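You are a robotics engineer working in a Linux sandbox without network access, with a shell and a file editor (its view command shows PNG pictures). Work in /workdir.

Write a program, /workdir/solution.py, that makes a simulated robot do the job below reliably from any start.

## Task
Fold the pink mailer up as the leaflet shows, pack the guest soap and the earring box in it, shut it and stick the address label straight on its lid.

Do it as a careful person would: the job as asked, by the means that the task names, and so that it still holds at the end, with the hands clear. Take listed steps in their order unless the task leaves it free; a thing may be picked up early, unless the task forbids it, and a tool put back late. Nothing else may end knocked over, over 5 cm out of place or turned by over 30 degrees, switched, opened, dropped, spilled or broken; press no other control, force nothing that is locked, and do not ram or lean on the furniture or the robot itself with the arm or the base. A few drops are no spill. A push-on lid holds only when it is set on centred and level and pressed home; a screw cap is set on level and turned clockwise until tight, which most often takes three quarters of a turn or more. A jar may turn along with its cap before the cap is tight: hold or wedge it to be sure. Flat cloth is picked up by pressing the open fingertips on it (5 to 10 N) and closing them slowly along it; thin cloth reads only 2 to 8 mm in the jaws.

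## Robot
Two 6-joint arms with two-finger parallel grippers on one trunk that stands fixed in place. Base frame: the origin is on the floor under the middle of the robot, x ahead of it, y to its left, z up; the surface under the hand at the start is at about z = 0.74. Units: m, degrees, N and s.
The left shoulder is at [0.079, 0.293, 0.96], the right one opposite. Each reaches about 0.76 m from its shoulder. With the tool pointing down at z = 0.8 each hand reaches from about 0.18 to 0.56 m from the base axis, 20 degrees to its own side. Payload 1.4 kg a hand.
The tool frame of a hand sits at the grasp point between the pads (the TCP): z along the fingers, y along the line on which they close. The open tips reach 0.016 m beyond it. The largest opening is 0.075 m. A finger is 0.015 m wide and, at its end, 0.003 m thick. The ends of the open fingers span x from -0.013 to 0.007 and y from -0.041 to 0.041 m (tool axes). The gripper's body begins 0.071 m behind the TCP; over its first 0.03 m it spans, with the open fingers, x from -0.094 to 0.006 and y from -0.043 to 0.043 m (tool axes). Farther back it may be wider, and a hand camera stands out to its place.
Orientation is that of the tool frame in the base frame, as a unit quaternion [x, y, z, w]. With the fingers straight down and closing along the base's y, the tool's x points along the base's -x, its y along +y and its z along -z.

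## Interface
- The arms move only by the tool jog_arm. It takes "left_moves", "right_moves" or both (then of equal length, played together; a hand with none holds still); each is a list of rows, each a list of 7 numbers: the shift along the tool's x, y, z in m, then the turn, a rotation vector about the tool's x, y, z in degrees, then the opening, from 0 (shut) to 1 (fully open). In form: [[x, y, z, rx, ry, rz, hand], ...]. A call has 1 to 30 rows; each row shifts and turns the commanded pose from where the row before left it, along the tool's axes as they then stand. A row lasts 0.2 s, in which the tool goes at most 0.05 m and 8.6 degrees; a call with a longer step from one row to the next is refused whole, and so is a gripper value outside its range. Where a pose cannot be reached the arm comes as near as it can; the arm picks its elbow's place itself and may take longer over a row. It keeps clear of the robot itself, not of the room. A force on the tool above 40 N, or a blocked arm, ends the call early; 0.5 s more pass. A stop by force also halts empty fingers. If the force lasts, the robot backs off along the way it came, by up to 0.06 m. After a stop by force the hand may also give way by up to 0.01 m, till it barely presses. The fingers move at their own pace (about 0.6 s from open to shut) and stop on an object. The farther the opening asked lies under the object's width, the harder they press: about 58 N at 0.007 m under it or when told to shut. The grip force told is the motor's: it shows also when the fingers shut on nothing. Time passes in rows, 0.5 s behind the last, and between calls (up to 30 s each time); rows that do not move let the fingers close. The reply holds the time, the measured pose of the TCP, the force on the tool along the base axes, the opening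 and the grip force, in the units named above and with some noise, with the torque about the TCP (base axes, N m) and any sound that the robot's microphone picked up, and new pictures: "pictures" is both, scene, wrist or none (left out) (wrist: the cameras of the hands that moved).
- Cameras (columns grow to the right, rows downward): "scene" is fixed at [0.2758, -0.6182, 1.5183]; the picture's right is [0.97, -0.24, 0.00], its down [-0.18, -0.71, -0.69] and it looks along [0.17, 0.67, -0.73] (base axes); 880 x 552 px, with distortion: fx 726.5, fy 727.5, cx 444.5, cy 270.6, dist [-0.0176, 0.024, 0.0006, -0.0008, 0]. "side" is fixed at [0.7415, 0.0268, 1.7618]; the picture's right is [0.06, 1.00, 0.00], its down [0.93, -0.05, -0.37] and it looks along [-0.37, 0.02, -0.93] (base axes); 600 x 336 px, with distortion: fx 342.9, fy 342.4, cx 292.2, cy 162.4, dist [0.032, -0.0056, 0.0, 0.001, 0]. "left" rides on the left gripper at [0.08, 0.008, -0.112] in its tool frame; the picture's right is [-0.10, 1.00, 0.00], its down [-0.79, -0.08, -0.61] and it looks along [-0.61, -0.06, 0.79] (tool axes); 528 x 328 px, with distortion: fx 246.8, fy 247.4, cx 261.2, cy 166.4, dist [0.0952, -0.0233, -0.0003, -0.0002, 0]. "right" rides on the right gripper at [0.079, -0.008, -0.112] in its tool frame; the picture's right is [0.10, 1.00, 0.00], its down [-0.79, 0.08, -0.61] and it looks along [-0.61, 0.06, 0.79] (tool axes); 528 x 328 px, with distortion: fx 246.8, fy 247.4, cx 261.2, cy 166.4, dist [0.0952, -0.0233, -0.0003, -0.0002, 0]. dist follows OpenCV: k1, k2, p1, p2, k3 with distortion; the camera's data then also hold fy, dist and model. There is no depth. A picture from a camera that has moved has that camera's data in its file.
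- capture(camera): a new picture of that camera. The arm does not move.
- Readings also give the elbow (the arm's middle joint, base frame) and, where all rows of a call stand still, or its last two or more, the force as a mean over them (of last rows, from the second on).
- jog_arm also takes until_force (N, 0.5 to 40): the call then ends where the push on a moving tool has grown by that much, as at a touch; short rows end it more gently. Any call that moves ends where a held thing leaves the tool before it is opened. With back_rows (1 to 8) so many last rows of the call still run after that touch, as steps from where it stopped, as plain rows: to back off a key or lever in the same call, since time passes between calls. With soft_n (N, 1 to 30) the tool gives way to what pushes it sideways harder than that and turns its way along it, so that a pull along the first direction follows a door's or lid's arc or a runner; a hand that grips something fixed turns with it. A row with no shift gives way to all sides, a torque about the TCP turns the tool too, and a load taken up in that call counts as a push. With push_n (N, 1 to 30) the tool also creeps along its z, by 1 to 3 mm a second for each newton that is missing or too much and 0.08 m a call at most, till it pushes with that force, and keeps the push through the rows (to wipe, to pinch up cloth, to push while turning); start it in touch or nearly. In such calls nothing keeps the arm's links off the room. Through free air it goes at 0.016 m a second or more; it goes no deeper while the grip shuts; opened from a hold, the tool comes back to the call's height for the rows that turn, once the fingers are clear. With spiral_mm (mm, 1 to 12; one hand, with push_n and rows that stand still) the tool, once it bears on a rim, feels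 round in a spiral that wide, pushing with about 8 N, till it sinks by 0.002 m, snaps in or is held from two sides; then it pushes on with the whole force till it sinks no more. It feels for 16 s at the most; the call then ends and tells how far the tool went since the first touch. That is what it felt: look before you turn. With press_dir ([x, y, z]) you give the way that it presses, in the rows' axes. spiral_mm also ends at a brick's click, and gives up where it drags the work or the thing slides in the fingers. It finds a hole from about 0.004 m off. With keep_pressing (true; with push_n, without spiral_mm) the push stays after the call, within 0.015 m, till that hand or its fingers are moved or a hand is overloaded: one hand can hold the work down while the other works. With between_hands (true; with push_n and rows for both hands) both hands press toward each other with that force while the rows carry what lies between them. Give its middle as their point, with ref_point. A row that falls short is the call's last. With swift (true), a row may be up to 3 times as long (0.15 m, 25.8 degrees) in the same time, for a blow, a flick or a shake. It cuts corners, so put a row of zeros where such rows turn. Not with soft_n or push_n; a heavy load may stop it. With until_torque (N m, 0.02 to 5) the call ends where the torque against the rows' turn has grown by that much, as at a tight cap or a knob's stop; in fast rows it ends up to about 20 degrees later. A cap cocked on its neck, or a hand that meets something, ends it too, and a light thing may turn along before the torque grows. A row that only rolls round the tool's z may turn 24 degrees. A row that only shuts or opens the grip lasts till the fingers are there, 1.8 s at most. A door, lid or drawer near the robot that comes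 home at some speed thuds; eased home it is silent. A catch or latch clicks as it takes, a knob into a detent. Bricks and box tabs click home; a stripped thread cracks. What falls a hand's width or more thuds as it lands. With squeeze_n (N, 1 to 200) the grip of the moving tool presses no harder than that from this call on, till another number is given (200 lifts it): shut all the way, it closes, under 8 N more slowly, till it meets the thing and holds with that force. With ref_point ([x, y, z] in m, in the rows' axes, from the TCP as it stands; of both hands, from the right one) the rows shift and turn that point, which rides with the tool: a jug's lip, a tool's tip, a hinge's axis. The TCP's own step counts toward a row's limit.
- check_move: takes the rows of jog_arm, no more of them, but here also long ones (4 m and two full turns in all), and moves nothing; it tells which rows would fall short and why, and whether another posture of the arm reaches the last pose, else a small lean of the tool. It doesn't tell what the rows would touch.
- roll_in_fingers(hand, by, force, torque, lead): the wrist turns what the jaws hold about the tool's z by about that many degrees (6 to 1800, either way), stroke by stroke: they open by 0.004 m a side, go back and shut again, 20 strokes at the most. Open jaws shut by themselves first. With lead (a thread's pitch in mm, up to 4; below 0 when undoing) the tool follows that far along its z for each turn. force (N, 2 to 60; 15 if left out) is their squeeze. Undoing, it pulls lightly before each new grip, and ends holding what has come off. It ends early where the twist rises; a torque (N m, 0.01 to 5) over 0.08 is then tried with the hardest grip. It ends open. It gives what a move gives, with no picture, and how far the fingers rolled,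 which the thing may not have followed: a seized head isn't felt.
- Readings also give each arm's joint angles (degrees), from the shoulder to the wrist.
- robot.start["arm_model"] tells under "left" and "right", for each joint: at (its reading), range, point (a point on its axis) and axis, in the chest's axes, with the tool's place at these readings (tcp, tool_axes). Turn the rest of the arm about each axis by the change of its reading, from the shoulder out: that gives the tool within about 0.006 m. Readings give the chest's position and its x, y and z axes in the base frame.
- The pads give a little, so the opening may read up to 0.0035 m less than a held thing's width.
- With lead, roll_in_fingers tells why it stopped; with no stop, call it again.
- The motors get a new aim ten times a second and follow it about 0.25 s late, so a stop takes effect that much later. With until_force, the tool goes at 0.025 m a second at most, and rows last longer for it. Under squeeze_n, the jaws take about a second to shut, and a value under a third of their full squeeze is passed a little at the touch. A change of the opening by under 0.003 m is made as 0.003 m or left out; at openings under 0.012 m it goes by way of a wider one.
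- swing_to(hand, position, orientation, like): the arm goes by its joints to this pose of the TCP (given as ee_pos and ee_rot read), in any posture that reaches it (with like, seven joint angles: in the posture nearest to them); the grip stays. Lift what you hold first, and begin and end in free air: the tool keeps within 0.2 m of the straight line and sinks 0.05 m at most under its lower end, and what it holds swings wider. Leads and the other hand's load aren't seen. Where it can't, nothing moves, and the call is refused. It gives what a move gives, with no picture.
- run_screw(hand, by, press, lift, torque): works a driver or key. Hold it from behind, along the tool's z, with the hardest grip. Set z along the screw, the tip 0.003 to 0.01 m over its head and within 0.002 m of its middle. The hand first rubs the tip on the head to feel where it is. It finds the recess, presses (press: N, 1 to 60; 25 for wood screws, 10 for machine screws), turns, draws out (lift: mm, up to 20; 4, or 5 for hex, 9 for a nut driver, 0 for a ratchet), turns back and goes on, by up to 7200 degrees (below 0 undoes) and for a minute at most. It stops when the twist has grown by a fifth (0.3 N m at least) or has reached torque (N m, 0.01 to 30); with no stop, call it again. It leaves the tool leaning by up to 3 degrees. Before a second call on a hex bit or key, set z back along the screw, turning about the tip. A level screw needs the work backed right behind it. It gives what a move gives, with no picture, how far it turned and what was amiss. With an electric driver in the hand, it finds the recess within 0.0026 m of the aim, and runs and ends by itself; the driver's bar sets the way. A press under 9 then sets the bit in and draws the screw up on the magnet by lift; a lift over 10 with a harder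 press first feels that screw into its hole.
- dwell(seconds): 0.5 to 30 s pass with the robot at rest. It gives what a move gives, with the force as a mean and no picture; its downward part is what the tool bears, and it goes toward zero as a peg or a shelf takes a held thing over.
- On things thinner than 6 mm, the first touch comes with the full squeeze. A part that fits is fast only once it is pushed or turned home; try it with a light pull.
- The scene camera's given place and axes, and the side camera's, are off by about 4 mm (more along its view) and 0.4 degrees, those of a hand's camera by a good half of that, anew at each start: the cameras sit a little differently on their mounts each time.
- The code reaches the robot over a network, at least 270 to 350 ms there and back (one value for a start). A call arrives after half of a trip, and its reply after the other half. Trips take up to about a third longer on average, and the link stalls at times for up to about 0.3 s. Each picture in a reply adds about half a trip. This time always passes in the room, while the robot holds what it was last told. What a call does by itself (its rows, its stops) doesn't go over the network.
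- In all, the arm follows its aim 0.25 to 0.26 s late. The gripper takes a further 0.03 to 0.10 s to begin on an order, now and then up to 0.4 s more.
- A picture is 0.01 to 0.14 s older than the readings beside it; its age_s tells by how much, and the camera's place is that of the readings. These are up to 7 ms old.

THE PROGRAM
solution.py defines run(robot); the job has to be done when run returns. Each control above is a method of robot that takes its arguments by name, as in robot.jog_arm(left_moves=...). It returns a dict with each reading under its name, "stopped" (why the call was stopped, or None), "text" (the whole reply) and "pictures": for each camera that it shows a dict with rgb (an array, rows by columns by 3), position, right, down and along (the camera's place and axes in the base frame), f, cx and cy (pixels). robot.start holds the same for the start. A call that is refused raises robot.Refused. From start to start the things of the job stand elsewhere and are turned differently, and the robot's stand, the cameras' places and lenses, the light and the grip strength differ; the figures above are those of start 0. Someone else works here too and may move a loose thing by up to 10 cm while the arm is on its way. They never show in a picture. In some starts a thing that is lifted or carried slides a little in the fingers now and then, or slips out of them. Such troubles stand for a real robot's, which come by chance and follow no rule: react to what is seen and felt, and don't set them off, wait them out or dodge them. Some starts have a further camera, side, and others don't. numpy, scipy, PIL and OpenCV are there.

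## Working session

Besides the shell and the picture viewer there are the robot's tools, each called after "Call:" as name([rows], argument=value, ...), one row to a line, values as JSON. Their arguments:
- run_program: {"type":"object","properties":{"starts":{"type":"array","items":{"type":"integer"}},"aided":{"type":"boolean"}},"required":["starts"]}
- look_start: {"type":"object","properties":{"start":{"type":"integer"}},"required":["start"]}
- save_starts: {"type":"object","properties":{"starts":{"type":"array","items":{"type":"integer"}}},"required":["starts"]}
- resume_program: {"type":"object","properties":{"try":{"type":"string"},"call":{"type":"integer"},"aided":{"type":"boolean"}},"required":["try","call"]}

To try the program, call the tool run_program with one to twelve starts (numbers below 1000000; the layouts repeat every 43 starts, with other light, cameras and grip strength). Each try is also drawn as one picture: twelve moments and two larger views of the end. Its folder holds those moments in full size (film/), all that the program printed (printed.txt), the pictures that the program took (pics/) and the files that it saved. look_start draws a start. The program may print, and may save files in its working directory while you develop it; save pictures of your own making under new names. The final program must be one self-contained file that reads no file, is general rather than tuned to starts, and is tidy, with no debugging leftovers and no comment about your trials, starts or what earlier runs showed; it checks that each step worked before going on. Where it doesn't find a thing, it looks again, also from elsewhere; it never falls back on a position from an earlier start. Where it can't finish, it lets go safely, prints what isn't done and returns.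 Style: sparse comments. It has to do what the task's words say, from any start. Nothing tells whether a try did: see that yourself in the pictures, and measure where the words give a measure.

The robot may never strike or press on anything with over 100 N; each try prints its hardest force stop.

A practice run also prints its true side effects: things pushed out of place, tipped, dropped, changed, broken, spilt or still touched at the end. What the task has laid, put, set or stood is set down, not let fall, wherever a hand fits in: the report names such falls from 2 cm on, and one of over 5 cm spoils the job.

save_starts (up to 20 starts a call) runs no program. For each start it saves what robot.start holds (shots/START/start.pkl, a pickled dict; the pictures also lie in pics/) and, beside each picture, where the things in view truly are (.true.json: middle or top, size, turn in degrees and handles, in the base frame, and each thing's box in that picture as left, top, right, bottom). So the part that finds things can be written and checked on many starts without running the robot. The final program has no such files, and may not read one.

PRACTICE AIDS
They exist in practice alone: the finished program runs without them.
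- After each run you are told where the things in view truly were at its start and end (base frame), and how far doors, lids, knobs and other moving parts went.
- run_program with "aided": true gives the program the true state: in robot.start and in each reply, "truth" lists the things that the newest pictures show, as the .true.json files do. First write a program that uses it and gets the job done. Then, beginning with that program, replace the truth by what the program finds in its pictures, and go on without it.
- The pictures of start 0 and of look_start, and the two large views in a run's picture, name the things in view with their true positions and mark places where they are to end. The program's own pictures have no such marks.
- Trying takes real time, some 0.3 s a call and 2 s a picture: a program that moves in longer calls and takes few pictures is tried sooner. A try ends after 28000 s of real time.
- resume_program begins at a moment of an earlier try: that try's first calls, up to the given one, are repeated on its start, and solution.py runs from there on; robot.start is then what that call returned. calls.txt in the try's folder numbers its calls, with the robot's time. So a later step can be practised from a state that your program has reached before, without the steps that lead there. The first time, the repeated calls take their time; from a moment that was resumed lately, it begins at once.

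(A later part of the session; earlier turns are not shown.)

```bash
cd /workdir; cat dev/core.py
```

```text
import itertools
import re

import cv2
import numpy as np
from scipy.ndimage import grey_erosion, map_coordinates
from scipy.spatial.transform import Rotation

# Lengths are in mm and angles in degrees. The mailer's frame has its origin on the table under
# the middle of the base, X to the right and Y toward the lid.
HANDS = ("left", "right")
OTHER = {"left": "right", "right": "left"}
SIDE = {"left": -1, "right": 1}
TABLE = 740.0
X, Y, Z = np.eye(3)
OPEN = 75.0
CARD = 3.0


class Trouble(Exception):
    pass


class Unreachable(Trouble):
    pass


class Blocked(Trouble):
    pass


def vec(*v):
    return np.array(v, float)


def unit(v):
    return np.asarray(v, float) / np.linalg.norm(v)


def sin(a):
    return np.sin(np.radians(a))


def cos(a):
    return np.cos(np.radians(a))


def wrap(a, period=360.0):
    return (a + period / 2) % period - period / 2


def rot(v):
    return cv2.Rodrigues(np.radians(np.asarray(v, float)))[0]


def rotvec(R):
    return np.degrees(cv2.Rodrigues(R)[0].ravel())


def pose(p=(0, 0, 0), R=None):
    T = np.eye(4)
    T[:3, 3] = p
    if R is not None:
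        T[:3, :3] = R
    return T


def inv(T):
    return pose(-T[:3, :3].T @ T[:3, 3], T[:3, :3].T)


def at(T, P):
    return np.asarray(P, float) @ T[:3, :3].T + T[:3, 3]


def about(point, v):
    R = rot(v)
    return pose(point - R @ point, R)


def nudge(x):
    return pose(x[:3], rot(x[3:]))


def offset(T):
    return np.r_[T[:3, 3], rotvec(T[:3, :3])]


def blend(A, B, s):
    R = A[:3, :3] @ rot(s * rotvec(A[:3, :3].T @ B[:3, :3]))
    return pose(A[:3, 3] + s * (B[:3, 3] - A[:3, 3]), R)


def flat_pose(x, y, yaw):
    return pose((x, y, TABLE), rot((0, 0, yaw)))


def yaw_of(T):
    return np.degrees(np.arctan2(T[1, 0], T[0, 0]))


def carried(T):
    """Turns a small shift and turn in T's frame into the same motion in T's parent frame."""
    R = T[:3, :3]
    A = np.zeros((6, 6))
    A[:3, :3] = A[3:, 3:] = R
    A[:3, 3:] = np.cross(T[:3, 3], R.T).T * np.pi / 180
    return A


# ---------------------------------------------------------------- the blank

def make_panels():
    def mirrored(half):
        return half + [(-x, y) for x, y in half[::-1] if x]

    def strip(a, b, ya, yb):
        return [(a, -ya), (b, -yb), (b, yb), (a, ya)]

    panels = {
        "base": (None, (0, 51.5), -X, strip(-93.3, 93.3, 51.5, 51.5)),
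        "front": ("base", (0, -51.5), -X, mirrored(
            [(0, -102), (7, -105), (10, -112), (90, -112), (90, -51.5)])),
        "back": (None, (0, 51.5), X, mirrored([(90, 51.5), (90, 112.4)])),
        "lid": ("back", (0, 112.4), X, mirrored([(82.1, 112.4), (82.1, 212.1)])),
        "tuck": ("lid", (0, 212.1), X, mirrored([(79, 212.1), (79, 250), (74, 262), (62, 267)])),
    }
    ear = [(90, 54), (135, 54), (139, 58), (139, 94), (114, 109), (90, 110)]
    wing = [(82.1, 113), (100, 118), (120, 133), (135, 158), (135, 188), (82.1, 205)]
    for hand, s in SIDE.items():
        for name, parent, x, shape in (
                ("front ear", "front", 90, [(a, -b) for a, b in ear[::-1]]),
                ("back ear", "back", 90, ear),
                ("wing", "lid", 82.1, wing),
                ("wall", "base", 93.3, strip(93.3, 154.3, 52, 52)),
                ("top", hand + " wall", 154.3, strip(154.3, 161.1, 50, 50)),
                ("inner", hand + " top", 161.1, strip(161.1, 221, 48, 46))):
            panels[f"{hand} {name}"] = (parent, (s * x, 0), -s * Y, [(s * a, b) for a, b in shape[::s]])
    return panels


PANELS = make_panels()


def panel_poses(angles):
    """Each panel's pose. The angles of base and back wall count from the table, the others from their parent."""
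    T = {}
    for name, (parent, point, axis, _) in PANELS.items():
        T[name] = T.get(parent, np.eye(4)) @ about(vec(*point, CARD / 2), axis * angles.get(name, 0.0))
    return T


def panel_rim(shape, step=4.0, trim=3.0):
    P = np.c_[shape, np.full(len(shape), CARD)]
    rim = []
    for a, b in zip(P, np.roll(P, -1, 0)):
        t = unit(b - a)
        rim += [(a + t * s, t, np.cross(t, Z)) for s in np.arange(trim, np.linalg.norm(b - a) - trim + 1, step)]
    return np.array(rim)


def blank_outline():
    shapes = [np.array(panel[3], np.float32) for panel in PANELS.values()]
    rim, owner = [], []
    for name, panel in PANELS.items():
        for point in panel_rim(panel[3]):
            if all(cv2.pointPolygonTest(s, tuple((point[0] + 5 * point[2])[:2]), False) < 0 for s in shapes):
                rim.append(point)
                owner.append(name)
    return np.array(rim), np.array(owner)


def make_atlas():
    atlas = np.full((600, 600), -1, np.int8)
    for k, panel in enumerate(PANELS.values()):
        cv2.fillPoly(atlas, [np.round(np.array(panel[3]) + 299.5).astype(np.int32)], k)
    return atlas


def lineage(name):
    return [name] + lineage(PANELS[name][0]) if name else []


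OUTLINE, OWNER = blank_outline()
NAMES = list(PANELS)
ATLAS = make_atlas()
RIMS = [panel_rim(panel[3], 8, 4) for panel in PANELS.values()]
RIM, RIM_PANEL = np.concatenate(RIMS), np.repeat(range(len(RIMS)), [len(rim) for rim in RIMS])
SWINGS = np.array([[hinge in lineage(name) for hinge in NAMES] for name in NAMES])
HINGES = np.array([(vec(*point, CARD / 2), axis) for _, point, axis, _ in PANELS.values()])


def panel_frames(M, angles):
    return M @ np.array(list(panel_poses(angles).values()))


def eyes(frames):
    """The camera's place in each panel's frame, and the height of the face that it sees."""
    eye = -np.einsum("pji,pj->pi", frames[:, :3, :3], frames[:, :3, 3])
    return eye, CARD * (eye[:, 2] > CARD / 2)


def first_hit(frames, rays):
    """The panel that each of a camera's rays meets first, or -1."""
    eye, face = eyes(frames)
    d = (rays @ frames[:, :3, :3]).astype(np.float32)
    s = (face - eye[:, 2]).astype(np.float32)[:, None] / (d[..., 2] + 1e-9)
    x, y = (np.clip(s * d[..., i] + (eye[:, i, None] + 300), 0, 599).astype(int) for i in (0, 1))
    s[(ATLAS[y, x] != np.arange(len(frames))[:, None]) | (s < 0)] = np.inf
    return np.where(np.isfinite(s.min(0)), s.argmin(0), -1)

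# Silhouette of an open finger (tool frame): its outer edge, then the far edge of its inner face.
FINGER_EDGES = ([(7, 55.3, -38), (7, 49.3, -24), (7, 43.9, -10), (7, 41.7, 4), (7, 40.5, 10)],
                [(-7.8, 37.5, 12), (-18.2, 37.5, 0), (-27, 37.5, -14), (-37.5, 37.5, -30)])
FINGER_END = (5.4, 38.7, 16)
TIP = vec(-1, 0, 16)


# ---------------------------------------------------------------- pictures

class View:
    def __init__(self, picture):
        self.rgb = np.ascontiguousarray(picture["rgb"])
        axes = np.stack([picture["right"], picture["down"], picture["along"]], 1)
        self.T = pose(1000 * np.asarray(picture["position"]), Rotation.from_matrix(axes).as_matrix())
        self.focal = vec(picture["f"], picture.get("fy", picture["f"]))
        self.centre = vec(picture["cx"], picture["cy"])
        self.dist = list(picture.get("dist", [0.0] * 5))
        self.log = np.log(cv2.GaussianBlur(self.rgb.astype(np.float32), (0, 0), 0.7) + 12)
        self.light = self.log.mean(2)
        self.pink = self.log[..., 2] - self.log[..., 1]
        self.red = self.log[..., 0] - self.log[..., 1]
        self.dark = np.percentile(self.light, 80) - 0.65

    def colour(self, kind):
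        """A picture that is above zero where it shows that kind of thing."""
        if kind == "card":
            return np.minimum(self.pink + 0.1, self.red - 0.13)
        if kind == "paper":
            return np.minimum(self.pink + 0.16, self.red + 0.15)
        if kind == "label":
            return np.minimum(self.pink + 0.14, 0.11 - abs(self.red))
        if kind == "earring box":
            return -0.2 - self.red
        wood = self.pink[::4, ::4][(self.pink[::4, ::4] < -0.17) & (self.light[::4, ::4] > self.dark)]
        return np.clip(np.median(np.r_[wood, -0.3]), -0.38, -0.24) - 0.13 - self.pink

    def pixels(self, P):
        """Projects points given in the camera's frame."""
        z = np.maximum(P[..., 2], 1e-3)
        x, y = P[..., 0] / z, P[..., 1] / z
        k1, k2, p1, p2, k3 = self.dist
        r2 = np.minimum(x * x + y * y, 2.2)
        g = 1 + r2 * (k1 + r2 * (k2 + r2 * k3))
        u = np.stack([x * g + 2 * p1 * x * y + p2 * (r2 + 2 * x * x),
                      y * g + 2 * p2 * x * y + p1 * (r2 + 2 * y * y)], -1)
        return np.clip(u * self.focal + self.centre, -1e4, 1e4)

    def project(self, P):
        return self.pixels(at(inv(self.T), P))

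    def sample(self, image, u):
        return map_coordinates(image, [u[..., 1], u[..., 0]], order=1, cval=np.nan)

    def from_above(self, image, grid):
        u = self.project(grid).astype(np.float32)
        return cv2.remap(image, u[..., 0], u[..., 1], cv2.INTER_LINEAR, borderValue=(np.nan,) * 4)

    def edges(self, T, rim, reach, fingers=False):
        """Seeks the edge across each rim point (place, tangent, outward). T leads to the camera's frame."""
        Q = at(T, rim[:, 0])
        u = self.pixels(Q)
        n = (self.pixels(at(T, rim[:, 0] + rim[:, 1])) - u)[:, ::-1] * (1, -1)
        n *= np.sign(((self.pixels(at(T, rim[:, 0] + rim[:, 2])) - u) * n).sum(1))[:, None]
        n /= np.linalg.norm(n, axis=1)[:, None] + 1e-9
        s = np.arange(-reach - 2, reach + 2.01, 0.5)
        line = u[:, None] + n[:, None] * s[:, None]
        light = self.sample(self.light, line)
        if fingers:
            level = np.exp(light)
            drop = (level[:, 8:] - level[:, :-8]) / 250 * (light[:, :-8] < self.dark)
        else:
            pink = self.sample(self.pink, line)
            drop = (pink[:, :-8] - pink[:, 8:]) * (np.minimum(light[:, :-8], light[:, 8:]) > self.dark)
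        drop = np.nan_to_num(drop)
        peak = drop.max(1)
        near = abs(np.arange(drop.shape[1]) - drop.argmax(1)[:, None]) < 7
        w = np.clip(drop - 0.6 * peak[:, None], 0, None) * near
        miss = w @ s[4:-4] / (w.sum(1) + 1e-9)
        slope = np.stack([((self.pixels(at(nudge(e * 0.05), Q)) - u) * n).sum(1) / 0.05 for e in np.eye(6)], 1)
        return miss, slope, (peak > 0.17) & (abs(miss) < reach - 0.6)

    def fit(self, T, rim, reaches, spread, fingers=False):
        """Refines T. Returns it, its information matrix in the camera's frame and the points that agree."""
        prior = np.diag(1 / np.asarray(spread, float) ** 2) if np.ndim(spread) == 1 else spread
        T0 = T
        for reach in reaches:
            miss, slope, found = self.edges(T, rim, reach, fingers)
            gone = offset(T @ inv(T0))
            x = np.zeros(6)
            for _ in range(6):
                w = found / (1 + ((miss - slope @ x) / max(reach / 5, 0.5)) ** 2) / max(reach / 4, 1) ** 2
                info = slope.T @ (slope * w[:, None])
                x = np.linalg.solve(info + prior, slope.T @ (w * miss) - prior @ gone)
            T = nudge(x) @ T
        return T, info, found & (abs(miss - slope @ x) < 1.2)


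def finger_rim():
    rim = []
    for edge, outward in zip(FINGER_EDGES, (Y, -Y)):
        edge = np.array(edge, float)
        for a, b in zip(edge[:-1], edge[1:]):
            rim += [(a + s * (b - a), unit(b - a), outward) for s in (0.2, 0.5, 0.8)]
    rim = np.array(rim + [(FINGER_END, Y, Z)] * 3)
    return np.concatenate([rim, rim * (1, -1, 1)])


FINGERS = finger_rim()


# ---------------------------------------------------------------- arms

class Arm:
    JOINTS = [0, 1, 3, 4, 5, 6]
    STIFFNESS = vec(270, 400, 300, 17, 14, 9)

    def __init__(self, model, chest):
        pick = lambda key: np.array(model[key], float)[self.JOINTS]
        self.home, self.limits = pick("at"), pick("range")
        self.points = at(chest, 1000 * pick("point"))
        self.axes = np.array([chest[:3, :3] @ unit(a) for a in pick("axis")])
        axes = Rotation.from_matrix(np.array(model["tool_axes"]).T).as_matrix()
        self.tool = chest @ pose(1000 * np.array(model["tcp"]), axes)
        self.error = np.zeros(6)
        self.mount = np.eye(4)

    def chain(self, q):
        T, points, axes = np.eye(4), [], []
        for p, a, turn in zip(self.points, self.axes, q - self.home):
            points.append(at(T, p))
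            axes.append(T[:3, :3] @ a)
            T = T @ about(p, a * turn)
        return T @ self.tool, np.array(points), np.array(axes)

    def forward(self, q):
        return self.chain(q)[0]

    def guess(self, T):
        wrist = at(T, (-43, 0, -167))[:2] - self.points[0, :2]
        heading = np.degrees(np.arctan2(wrist[1], wrist[0]))
        roll = wrap(np.degrees(np.arctan2(-T[1, 0], -T[0, 0])) - heading)
        sense = np.sign(self.axes[0, 2])
        return vec(sense * heading, 35, 80, 50, 90, -sense * np.clip(roll, -110, 110))

    def solve(self, T, near=None):
        for q in ([] if near is None else [near]) + [self.guess(T)]:
            for _ in range(30):
                C, points, axes = self.chain(q)
                e = np.r_[T[:3, 3] - C[:3, 3], 3 * rotvec(T[:3, :3] @ C[:3, :3].T)]
                if e @ e < 0.003:
                    return q
                J = np.c_[np.radians(np.cross(axes, C[:3, 3] - points)), 3 * axes].T
                dq = np.linalg.solve(J.T @ J + 0.002 * np.eye(6), J.T @ e)
                q = np.clip(q + dq * min(1, 25 / abs(dq).max()), self.limits[:, 0] - 6, self.limits[:, 1] + 6)
        raise Unreachable("a pose is out of reach")

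    def joints_for(self, T, near=None, margin=0.5):
        """The joint readings at which the tool truly is at T."""
        q = self.solve(T, near) - self.error
        if (q < self.limits[:, 0] + margin).any() or (q > self.limits[:, 1] - margin).any():
            raise Unreachable("a pose lies beyond a joint's range")
        return q

    def room(self, q):
        """How far the wrist, the gripper and its camera stay from the robot's own base."""
        T, points, _ = self.chain(q)
        parts = np.r_[points[3:], at(T, [(88, 0, -124), (-72, 24, -93), (-72, -24, -93)])]
        beyond = np.maximum(parts[:, [0, 2]] - (180, 863), 0)
        return (np.linalg.norm(beyond, axis=1) - (38, 36, 33, 20, 24, 24)).min()

    def hull(self, q):
        """Balls (centres, radii) that cover the hand and the forearm."""
        T, points, _ = self.chain(q)
        hand = np.array([(-1, 0, 12, 6), (-12, 0, -20, 18), (-18, 0, -55, 28), (-55, 0, -60, 24), (88, 0, -124, 20),
                         (40, 0, -124, 10), (-43, 0, -120, 33), *((x, y, -93, 24) for x in (-16, -72) for y in (-24, 24))])
        links = [a + s * (b - a) for a, b in zip(points[2:], points[3:]) for s in (0.25, 0.5, 0.75, 1)]
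        return np.r_[at(T, hand[:, :3]), links], np.r_[hand[:, 3], [37] * len(links)]

    def strain(self, q, force, tip, moment):
        """How far the soft joints' aim has to lead for the tool's tip to exert that force and moment."""
        T, points, axes = self.chain(q + self.error)
        return np.degrees((np.cross(axes, at(T, tip) - points) @ force / 1000 + axes @ moment) / self.STIFFNESS)

    def truly(self, q, reading):
        return self.forward(q + self.error) @ inv(self.forward(q)) @ reading


class Calibration:
    """Finds each arm's joint errors and camera seat from its pictures of the blank and of its own fingers."""

    def __init__(self, arms):
        self.arms = arms
        self.seat = {h: (np.diag([1 / 2.3 ** 2] * 3 + [1 / 0.3 ** 2] * 3), np.zeros(6)) for h in HANDS}
        self.sights, self.places, self.priors = [], [], []

    def new_place(self, M, spread):
        self.places.append(M)
        self.priors.append((M, 1 / np.asarray(spread, float) ** 2))

    def add_fingers(self, hand, view, reading):
        T0 = inv(view.T) @ reading
        T, info, good = view.fit(T0, FINGERS, (9, 5, 3), [2.3] * 3 + [0.3] * 3, fingers=True)
        if good.sum() > 20:
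            H, b = self.seat[hand]
            self.seat[hand] = (H + info / 8, b + info / 8 @ offset(T0 @ inv(T)))

    def add(self, hand, q, given, T, info):
        floor = carried(pose((0, 0, 130)))
        floor = floor @ np.diag([0.6 ** 2] * 3 + [0.2 ** 2] * 3) @ floor.T
        weight = np.linalg.inv(np.linalg.inv(info / 6 + 1e-6 * np.eye(6)) + floor)
        self.sights.append((hand, q, given, T, weight, len(self.places) - 1))

    def solve(self):
        size = 25 + 3 * len(self.places)
        for turn_no in range(4):
            H, b = np.zeros((size, size)), np.zeros(size)
            for k, hand in enumerate(HANDS):
                arm, (seat, pull) = self.arms[hand], self.seat[hand]
                joints, mount = slice(12 * k, 12 * k + 6), slice(12 * k + 6, 12 * k + 12)
                H[joints, joints] = np.diag(1 / vec(1, 2, 2.5, 3, 3, 3) ** 2)
                b[joints] = -H[joints, joints] @ arm.error
                H[mount, mount] = seat
                b[mount] = pull - seat @ offset(arm.mount)
            H[24, 24] = 1 / 1.5 ** 2
            b[24] = (TABLE - self.places[0][2, 3]) * H[24, 24]
            for i, (M, (M0, weight)) in enumerate(zip(self.places, self.priors)):
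                place = slice(25 + 3 * i, 28 + 3 * i)
                H[place, place] = np.diag(weight)
                b[place] = weight * offset(inv(M) @ M0)[[0, 1, 5]]
            self.misfit = []
            for hand, q, given, T, weight, i in self.sights:
                arm, k = self.arms[hand], HANDS.index(hand)
                C = arm.truly(q, given) @ arm.mount
                _, points, axes = arm.chain(q + arm.error)
                local = carried(inv(C))
                J = np.zeros((6, size))
                J[:, 12 * k:12 * k + 6] = local @ np.c_[np.radians(np.cross(points, axes)), axes].T
                J[:, 12 * k + 6:12 * k + 12] = np.eye(6)
                J[:, [25 + 3 * i, 26 + 3 * i, 27 + 3 * i, 24]] = -carried(inv(C) @ self.places[i])[:, [0, 1, 5, 2]]
                e = offset(inv(C) @ self.places[i] @ inv(T))
                self.misfit.append(e @ weight @ e)
                if turn_no > 1:
                    weight = weight / (1 + self.misfit[-1] / 25)
                H += J.T @ weight @ J
                b += J.T @ weight @ e
            x = np.linalg.solve(H, b)
            for k, hand in enumerate(HANDS):
                self.arms[hand].error = self.arms[hand].error + x[12 * k:12 * k + 6]
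                self.arms[hand].mount = self.arms[hand].mount @ nudge(x[12 * k + 6:12 * k + 12])
            for i, (dx, dy, turn) in enumerate(x[25:].reshape(-1, 3)):
                self.places[i] = self.places[i] @ nudge(vec(dx, dy, x[24], 0, 0, turn))
        self.covariance = np.linalg.inv(H)
        return self.places[-1]


def table_grid(centre, half, cell, height):
    x = np.arange(-half, half + cell / 2, cell)
    gx, gy = np.meshgrid(centre[0] + x, centre[1] + x)
    return np.stack([gx, gy, np.full_like(gx, TABLE + height)], -1)


def rectangle(x, y):
    return [(-x, -y), (x, -y), (x, y), (-x, y)]


def evidence(view, kind, grid):
    """Per cell of the grid: +1 on that colour, -1 on anything else that is lit, 0 where hidden or unseen."""
    image = np.where(view.light > view.dark, np.where(view.colour(kind) > 0, 1, -1), 0).astype(np.float32)
    return np.nan_to_num(view.from_above(image, grid))


def match(seen, grid, shapes, yaws, border=20):
    """The best score and pose of the shapes on a map of evidence."""
    cell = grid[0, 1, 0] - grid[0, 0, 0]
    half = int((max(np.linalg.norm(shape, axis=1).max() for shape in shapes) + border) / cell) + 1
    padded = np.pad(seen, half).astype(np.float32)
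    best = (-np.inf,)
    for yaw in yaws:
        mask = np.zeros((2 * half + 1,) * 2, np.uint8)
        R = rot((0, 0, yaw))[:2, :2]
        for shape in shapes:
            cv2.fillPoly(mask, [np.round(16 * (np.array(shape) @ R.T / cell + half)).astype(np.int32)], 1, shift=4)
        ring = cv2.dilate(mask, np.ones((int(2 * border / cell) | 1,) * 2, np.uint8))
        score = cv2.matchTemplate(padded, 2.0 * mask.astype(np.float32) - ring, cv2.TM_CCORR) / ring.sum()
        j, i = np.unravel_index(score.argmax(), score.shape)
        if score[j, i] > best[0]:
            best = (score[j, i], flat_pose(*grid[j, i, :2], yaw))
    return best


def match_blank(view, grid, yaws):
    return match(evidence(view, "card", grid), grid, [panel[3] for panel in PANELS.values()], yaws)


# ---------------------------------------------------------------- moving

def facing(point, body):
    """Tool axes with the fingers along point and the gripper's body, opposite its camera, toward body."""
    z = unit(point)
    x = unit(z * (z @ body) - body)
    return np.c_[x, np.cross(z, x), z]


def leaning(*tilts):
    """The fingers' direction: down, tilted by each (direction, angle)."""
    return unit(sum((np.asarray(d) * sin(a) / cos(a) for d, a in tilts), -Z))


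def finger_tip(R, side, gap, x=-1.0):
    """The end of the inner face of the finger that lies toward side."""
    return vec(x, np.sign(R[:, 1] @ side) * gap / 2, 16)


def placed(M, p, R, tip=TIP):
    return M @ pose(np.asarray(p, float) - R @ tip, R)


class Rig:
    def __init__(self, robot):
        self.robot = robot
        self.reply = robot.start
        axes = Rotation.from_matrix(np.array(self.reply["chest axes"]).T).as_matrix()
        chest = pose(1000 * np.array(self.reply["chest position"]), axes)
        self.arms = {h: Arm(self.reply["arm_model"][h], chest) for h in HANDS}
        self.aim = {h: self.reading(h) for h in HANDS}
        self.gap = {h: OPEN for h in HANDS}
        self.adrift = set()
        self.clicks = 0

    def reading(self, hand):
        return pose(1000 * np.array(self.reply[hand + "_ee_pos"]),
                    Rotation.from_quat(self.reply[hand + "_ee_rot"]).as_matrix())

    def joints(self, hand):
        return np.array(self.reply[hand + "_joint angles"], float)[Arm.JOINTS]

    def width(self, hand):
        return 1000 * self.reply[hand + "_width"]

    def tool(self, hand):
        return self.arms[hand].truly(self.joints(hand), self.reading(hand))

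    def command(self, hand, T, force=(0, 0, 0), tip=TIP, moment=(0, 0, 0)):
        arm = self.arms[hand]
        q = arm.joints_for(T, self.joints(hand))
        lead = arm.strain(q, force, tip, moment)
        while abs(lead).max() > 0.5 and arm.room(q + lead) < 3:
            lead *= 0.85
        return arm.forward(q + lead)

    def reaches(self, hand, *poses, room=5):
        arm = self.arms[hand]
        try:
            for T in poses:
                q = arm.joints_for(T, margin=3)
                arm.solve(pose(8 * unit(T[:3, 3] - arm.points[1])) @ T, q)
                if arm.room(q) < room:
                    return False
        except Unreachable:
            return False
        return True

    def balls(self, hand, T):
        return self.arms[hand].hull(self.arms[hand].joints_for(T))

    def apart(self, left, right):
        """The clearance between the arms with their tools at these poses."""
        (a, ra), (b, rb) = self.balls("left", left), self.balls("right", right)
        return (np.linalg.norm(a[:, None] - b, axis=2) - ra[:, None] - rb).min()

    def eased(self, hand, T, most=40):
        """T, with the fingers leaning away from or toward the shoulder as far as is needed to reach it."""
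        tip = at(T, TIP)
        outward = unit((tip - self.arms[hand].points[0]) * (1, 1, 0))
        for lean in sorted(range(-most, most + 1, 4), key=lambda a: abs(a - 1)):
            leant = about(tip, np.cross(outward, Z) * lean) @ T
            if self.reaches(hand, leant):
                return leant
        raise Unreachable("a place is out of reach")

    def play(self, paths, gaps=None, rest=0, pictures="none", **options):
        """Runs rows of commanded poses. Returns False if a held thing left the fingers on the way."""
        gaps = gaps or {}
        paths = {h: list(paths.get(h) or [self.aim[h]]) for h in HANDS if h in paths or h in gaps}
        count = max(len(p) for p in [*paths.values(), *map(np.atleast_1d, gaps.values())]) + rest
        pad = lambda items: list(items) + [items[-1]] * (count - len(items))
        paths = {h: pad(p) for h, p in paths.items()}
        gaps = {h: pad(np.atleast_1d(gaps.get(h, self.gap[h]))) for h in paths}
        done, kept = 0, True
        while done < count:
            part, rows = {}, {}
            for h, path in paths.items():
                part[h] = [self.aim[h]]
                for T in path[done:done + 30]:
                    d = offset(inv(part[h][-1]) @ T)
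                    share = min(1, 49 / (np.linalg.norm(d[:3]) + 1e-9), 8.5 / (np.linalg.norm(d[3:]) + 1e-9))
                    part[h].append(part[h][-1] @ nudge(share * d))
                steps = [offset(inv(a) @ b) / (1000, 1000, 1000, 1, 1, 1) for a, b in zip(part[h], part[h][1:])]
                rows[h + "_moves"] = [[*map(float, s), float(np.clip(g / OPEN, 0, 1))]
                                      for s, g in zip(steps, gaps[h][done:])]
            row = min(count - done, 30)
            self.reply = self.robot.jog_arm(**rows, pictures=pictures if done + row == count else "none", **options)
            self.clicks += "click" in str(self.reply.get("heard", ""))
            why = self.reply["stopped"] or "".join(str(v) for k, v in self.reply.items() if "out of reach" in k)
            named = re.search(r"row (\d+)", why)
            row = min(row, int(named.group(1))) if named else row
            done += row
            for h in paths:
                self.gap[h] = gaps[h][done - 1]
                self.aim[h] = self.reading(h) if why else part[h][row]
            if why:
                self.adrift |= set(HANDS)
                kept = False
                if "left the tool" not in why:
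                    raise Blocked(why)
        return kept

    def settle(self):
        """After a stop the commanded pose is known only roughly; a swing in free air sets it anew."""
        for hand in sorted(self.adrift):
            T = self.aim[hand]
            try:
                self.reply = self.robot.swing_to(
                    hand=hand, position=list(T[:3, 3] / 1000), like=list(self.reply[hand + "_joint angles"]),
                    orientation=list(Rotation.from_matrix(T[:3, :3]).as_quat()))
            except self.robot.Refused:
                continue
            self.adrift.discard(hand)

    def line(self, hand, commands, step=35.0, turn=8.0, start=None):
        path, last = [], self.aim[hand] if start is None else start
        for T in commands:
            d = offset(inv(last) @ T)
            n = max(1, int(np.ceil(max(np.linalg.norm(d[:3]) / step, np.linalg.norm(d[3:]) / turn) - 1e-6)))
            path += [blend(last, T, (i + 1) / n) for i in range(n)]
            last = T
        return path

    def route(self, hand, poses, step=35.0, turn=8.0, start=None):
        return self.line(hand, [self.command(hand, T) for T in poses], step, turn, start)

    def move(self, hand, poses, gap=None, step=35.0, **options):
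        return self.play({hand: self.route(hand, poses, step)}, None if gap is None else {hand: gap}, **options)

    def swing(self, hand, T, start=None):
        """Rows to T on which the tool goes straight and the wrist rolls the way that its range allows."""
        arm = self.arms[hand]
        start = self.aim[hand] if start is None else start
        a, b = arm.solve(start, self.joints(hand)), arm.joints_for(T)
        end = arm.forward(b)
        for n in range(1, 80):
            d = offset(inv(start) @ end)
            if n < max(np.linalg.norm(d[:3]) / 45, np.linalg.norm(d[3:]) / 8.3):
                continue
            path = [start] + [arm.forward(a + (b - a) * (i + 1) / n) for i in range(n)]
            for i, P in enumerate(path[1:]):
                P[2, 3] = max(P[2, 3], start[2, 3] + (end[2, 3] - start[2, 3]) * (i + 1) / n - 3)
            steps = np.array([offset(inv(p) @ q) for p, q in zip(path, path[1:])])
            if np.linalg.norm(steps[:, :3], axis=1).max() < 48 and np.linalg.norm(steps[:, 3:], axis=1).max() < 8.5:
                return path[1:]
        raise Unreachable("no way to a pose")

    def rise(self, hand, height, step=30.0):
        lack = height - at(self.tool(hand), TIP)[2]
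        return self.route(hand, [self.eased(hand, pose(Z * lack) @ self.tool(hand))], step) if lack > 8 else []

    def cross(self, hand, T, height, step=30.0, start=None):
        """Rows across at a clear height and down to T."""
        above = self.eased(hand, pose(Z * max(0, height - at(T, TIP)[2])) @ T)
        path = self.swing(hand, above, start)
        return path if np.allclose(above, T) else path + self.route(hand, [T], step, start=path[-1])

    def view(self, camera):
        picture = self.reply.get("pictures", {}).get(camera)
        return View(picture if picture is not None else self.robot.capture(camera=camera)["pictures"][camera])

    def look(self, camera):
        """A picture with its camera's true place."""
        view = self.view(camera)
        if camera in HANDS:
            view.T = self.camera(camera, view)
        return view

    def camera(self, hand, view):
        return self.arms[hand].truly(self.joints(hand), view.T) @ self.arms[hand].mount
```

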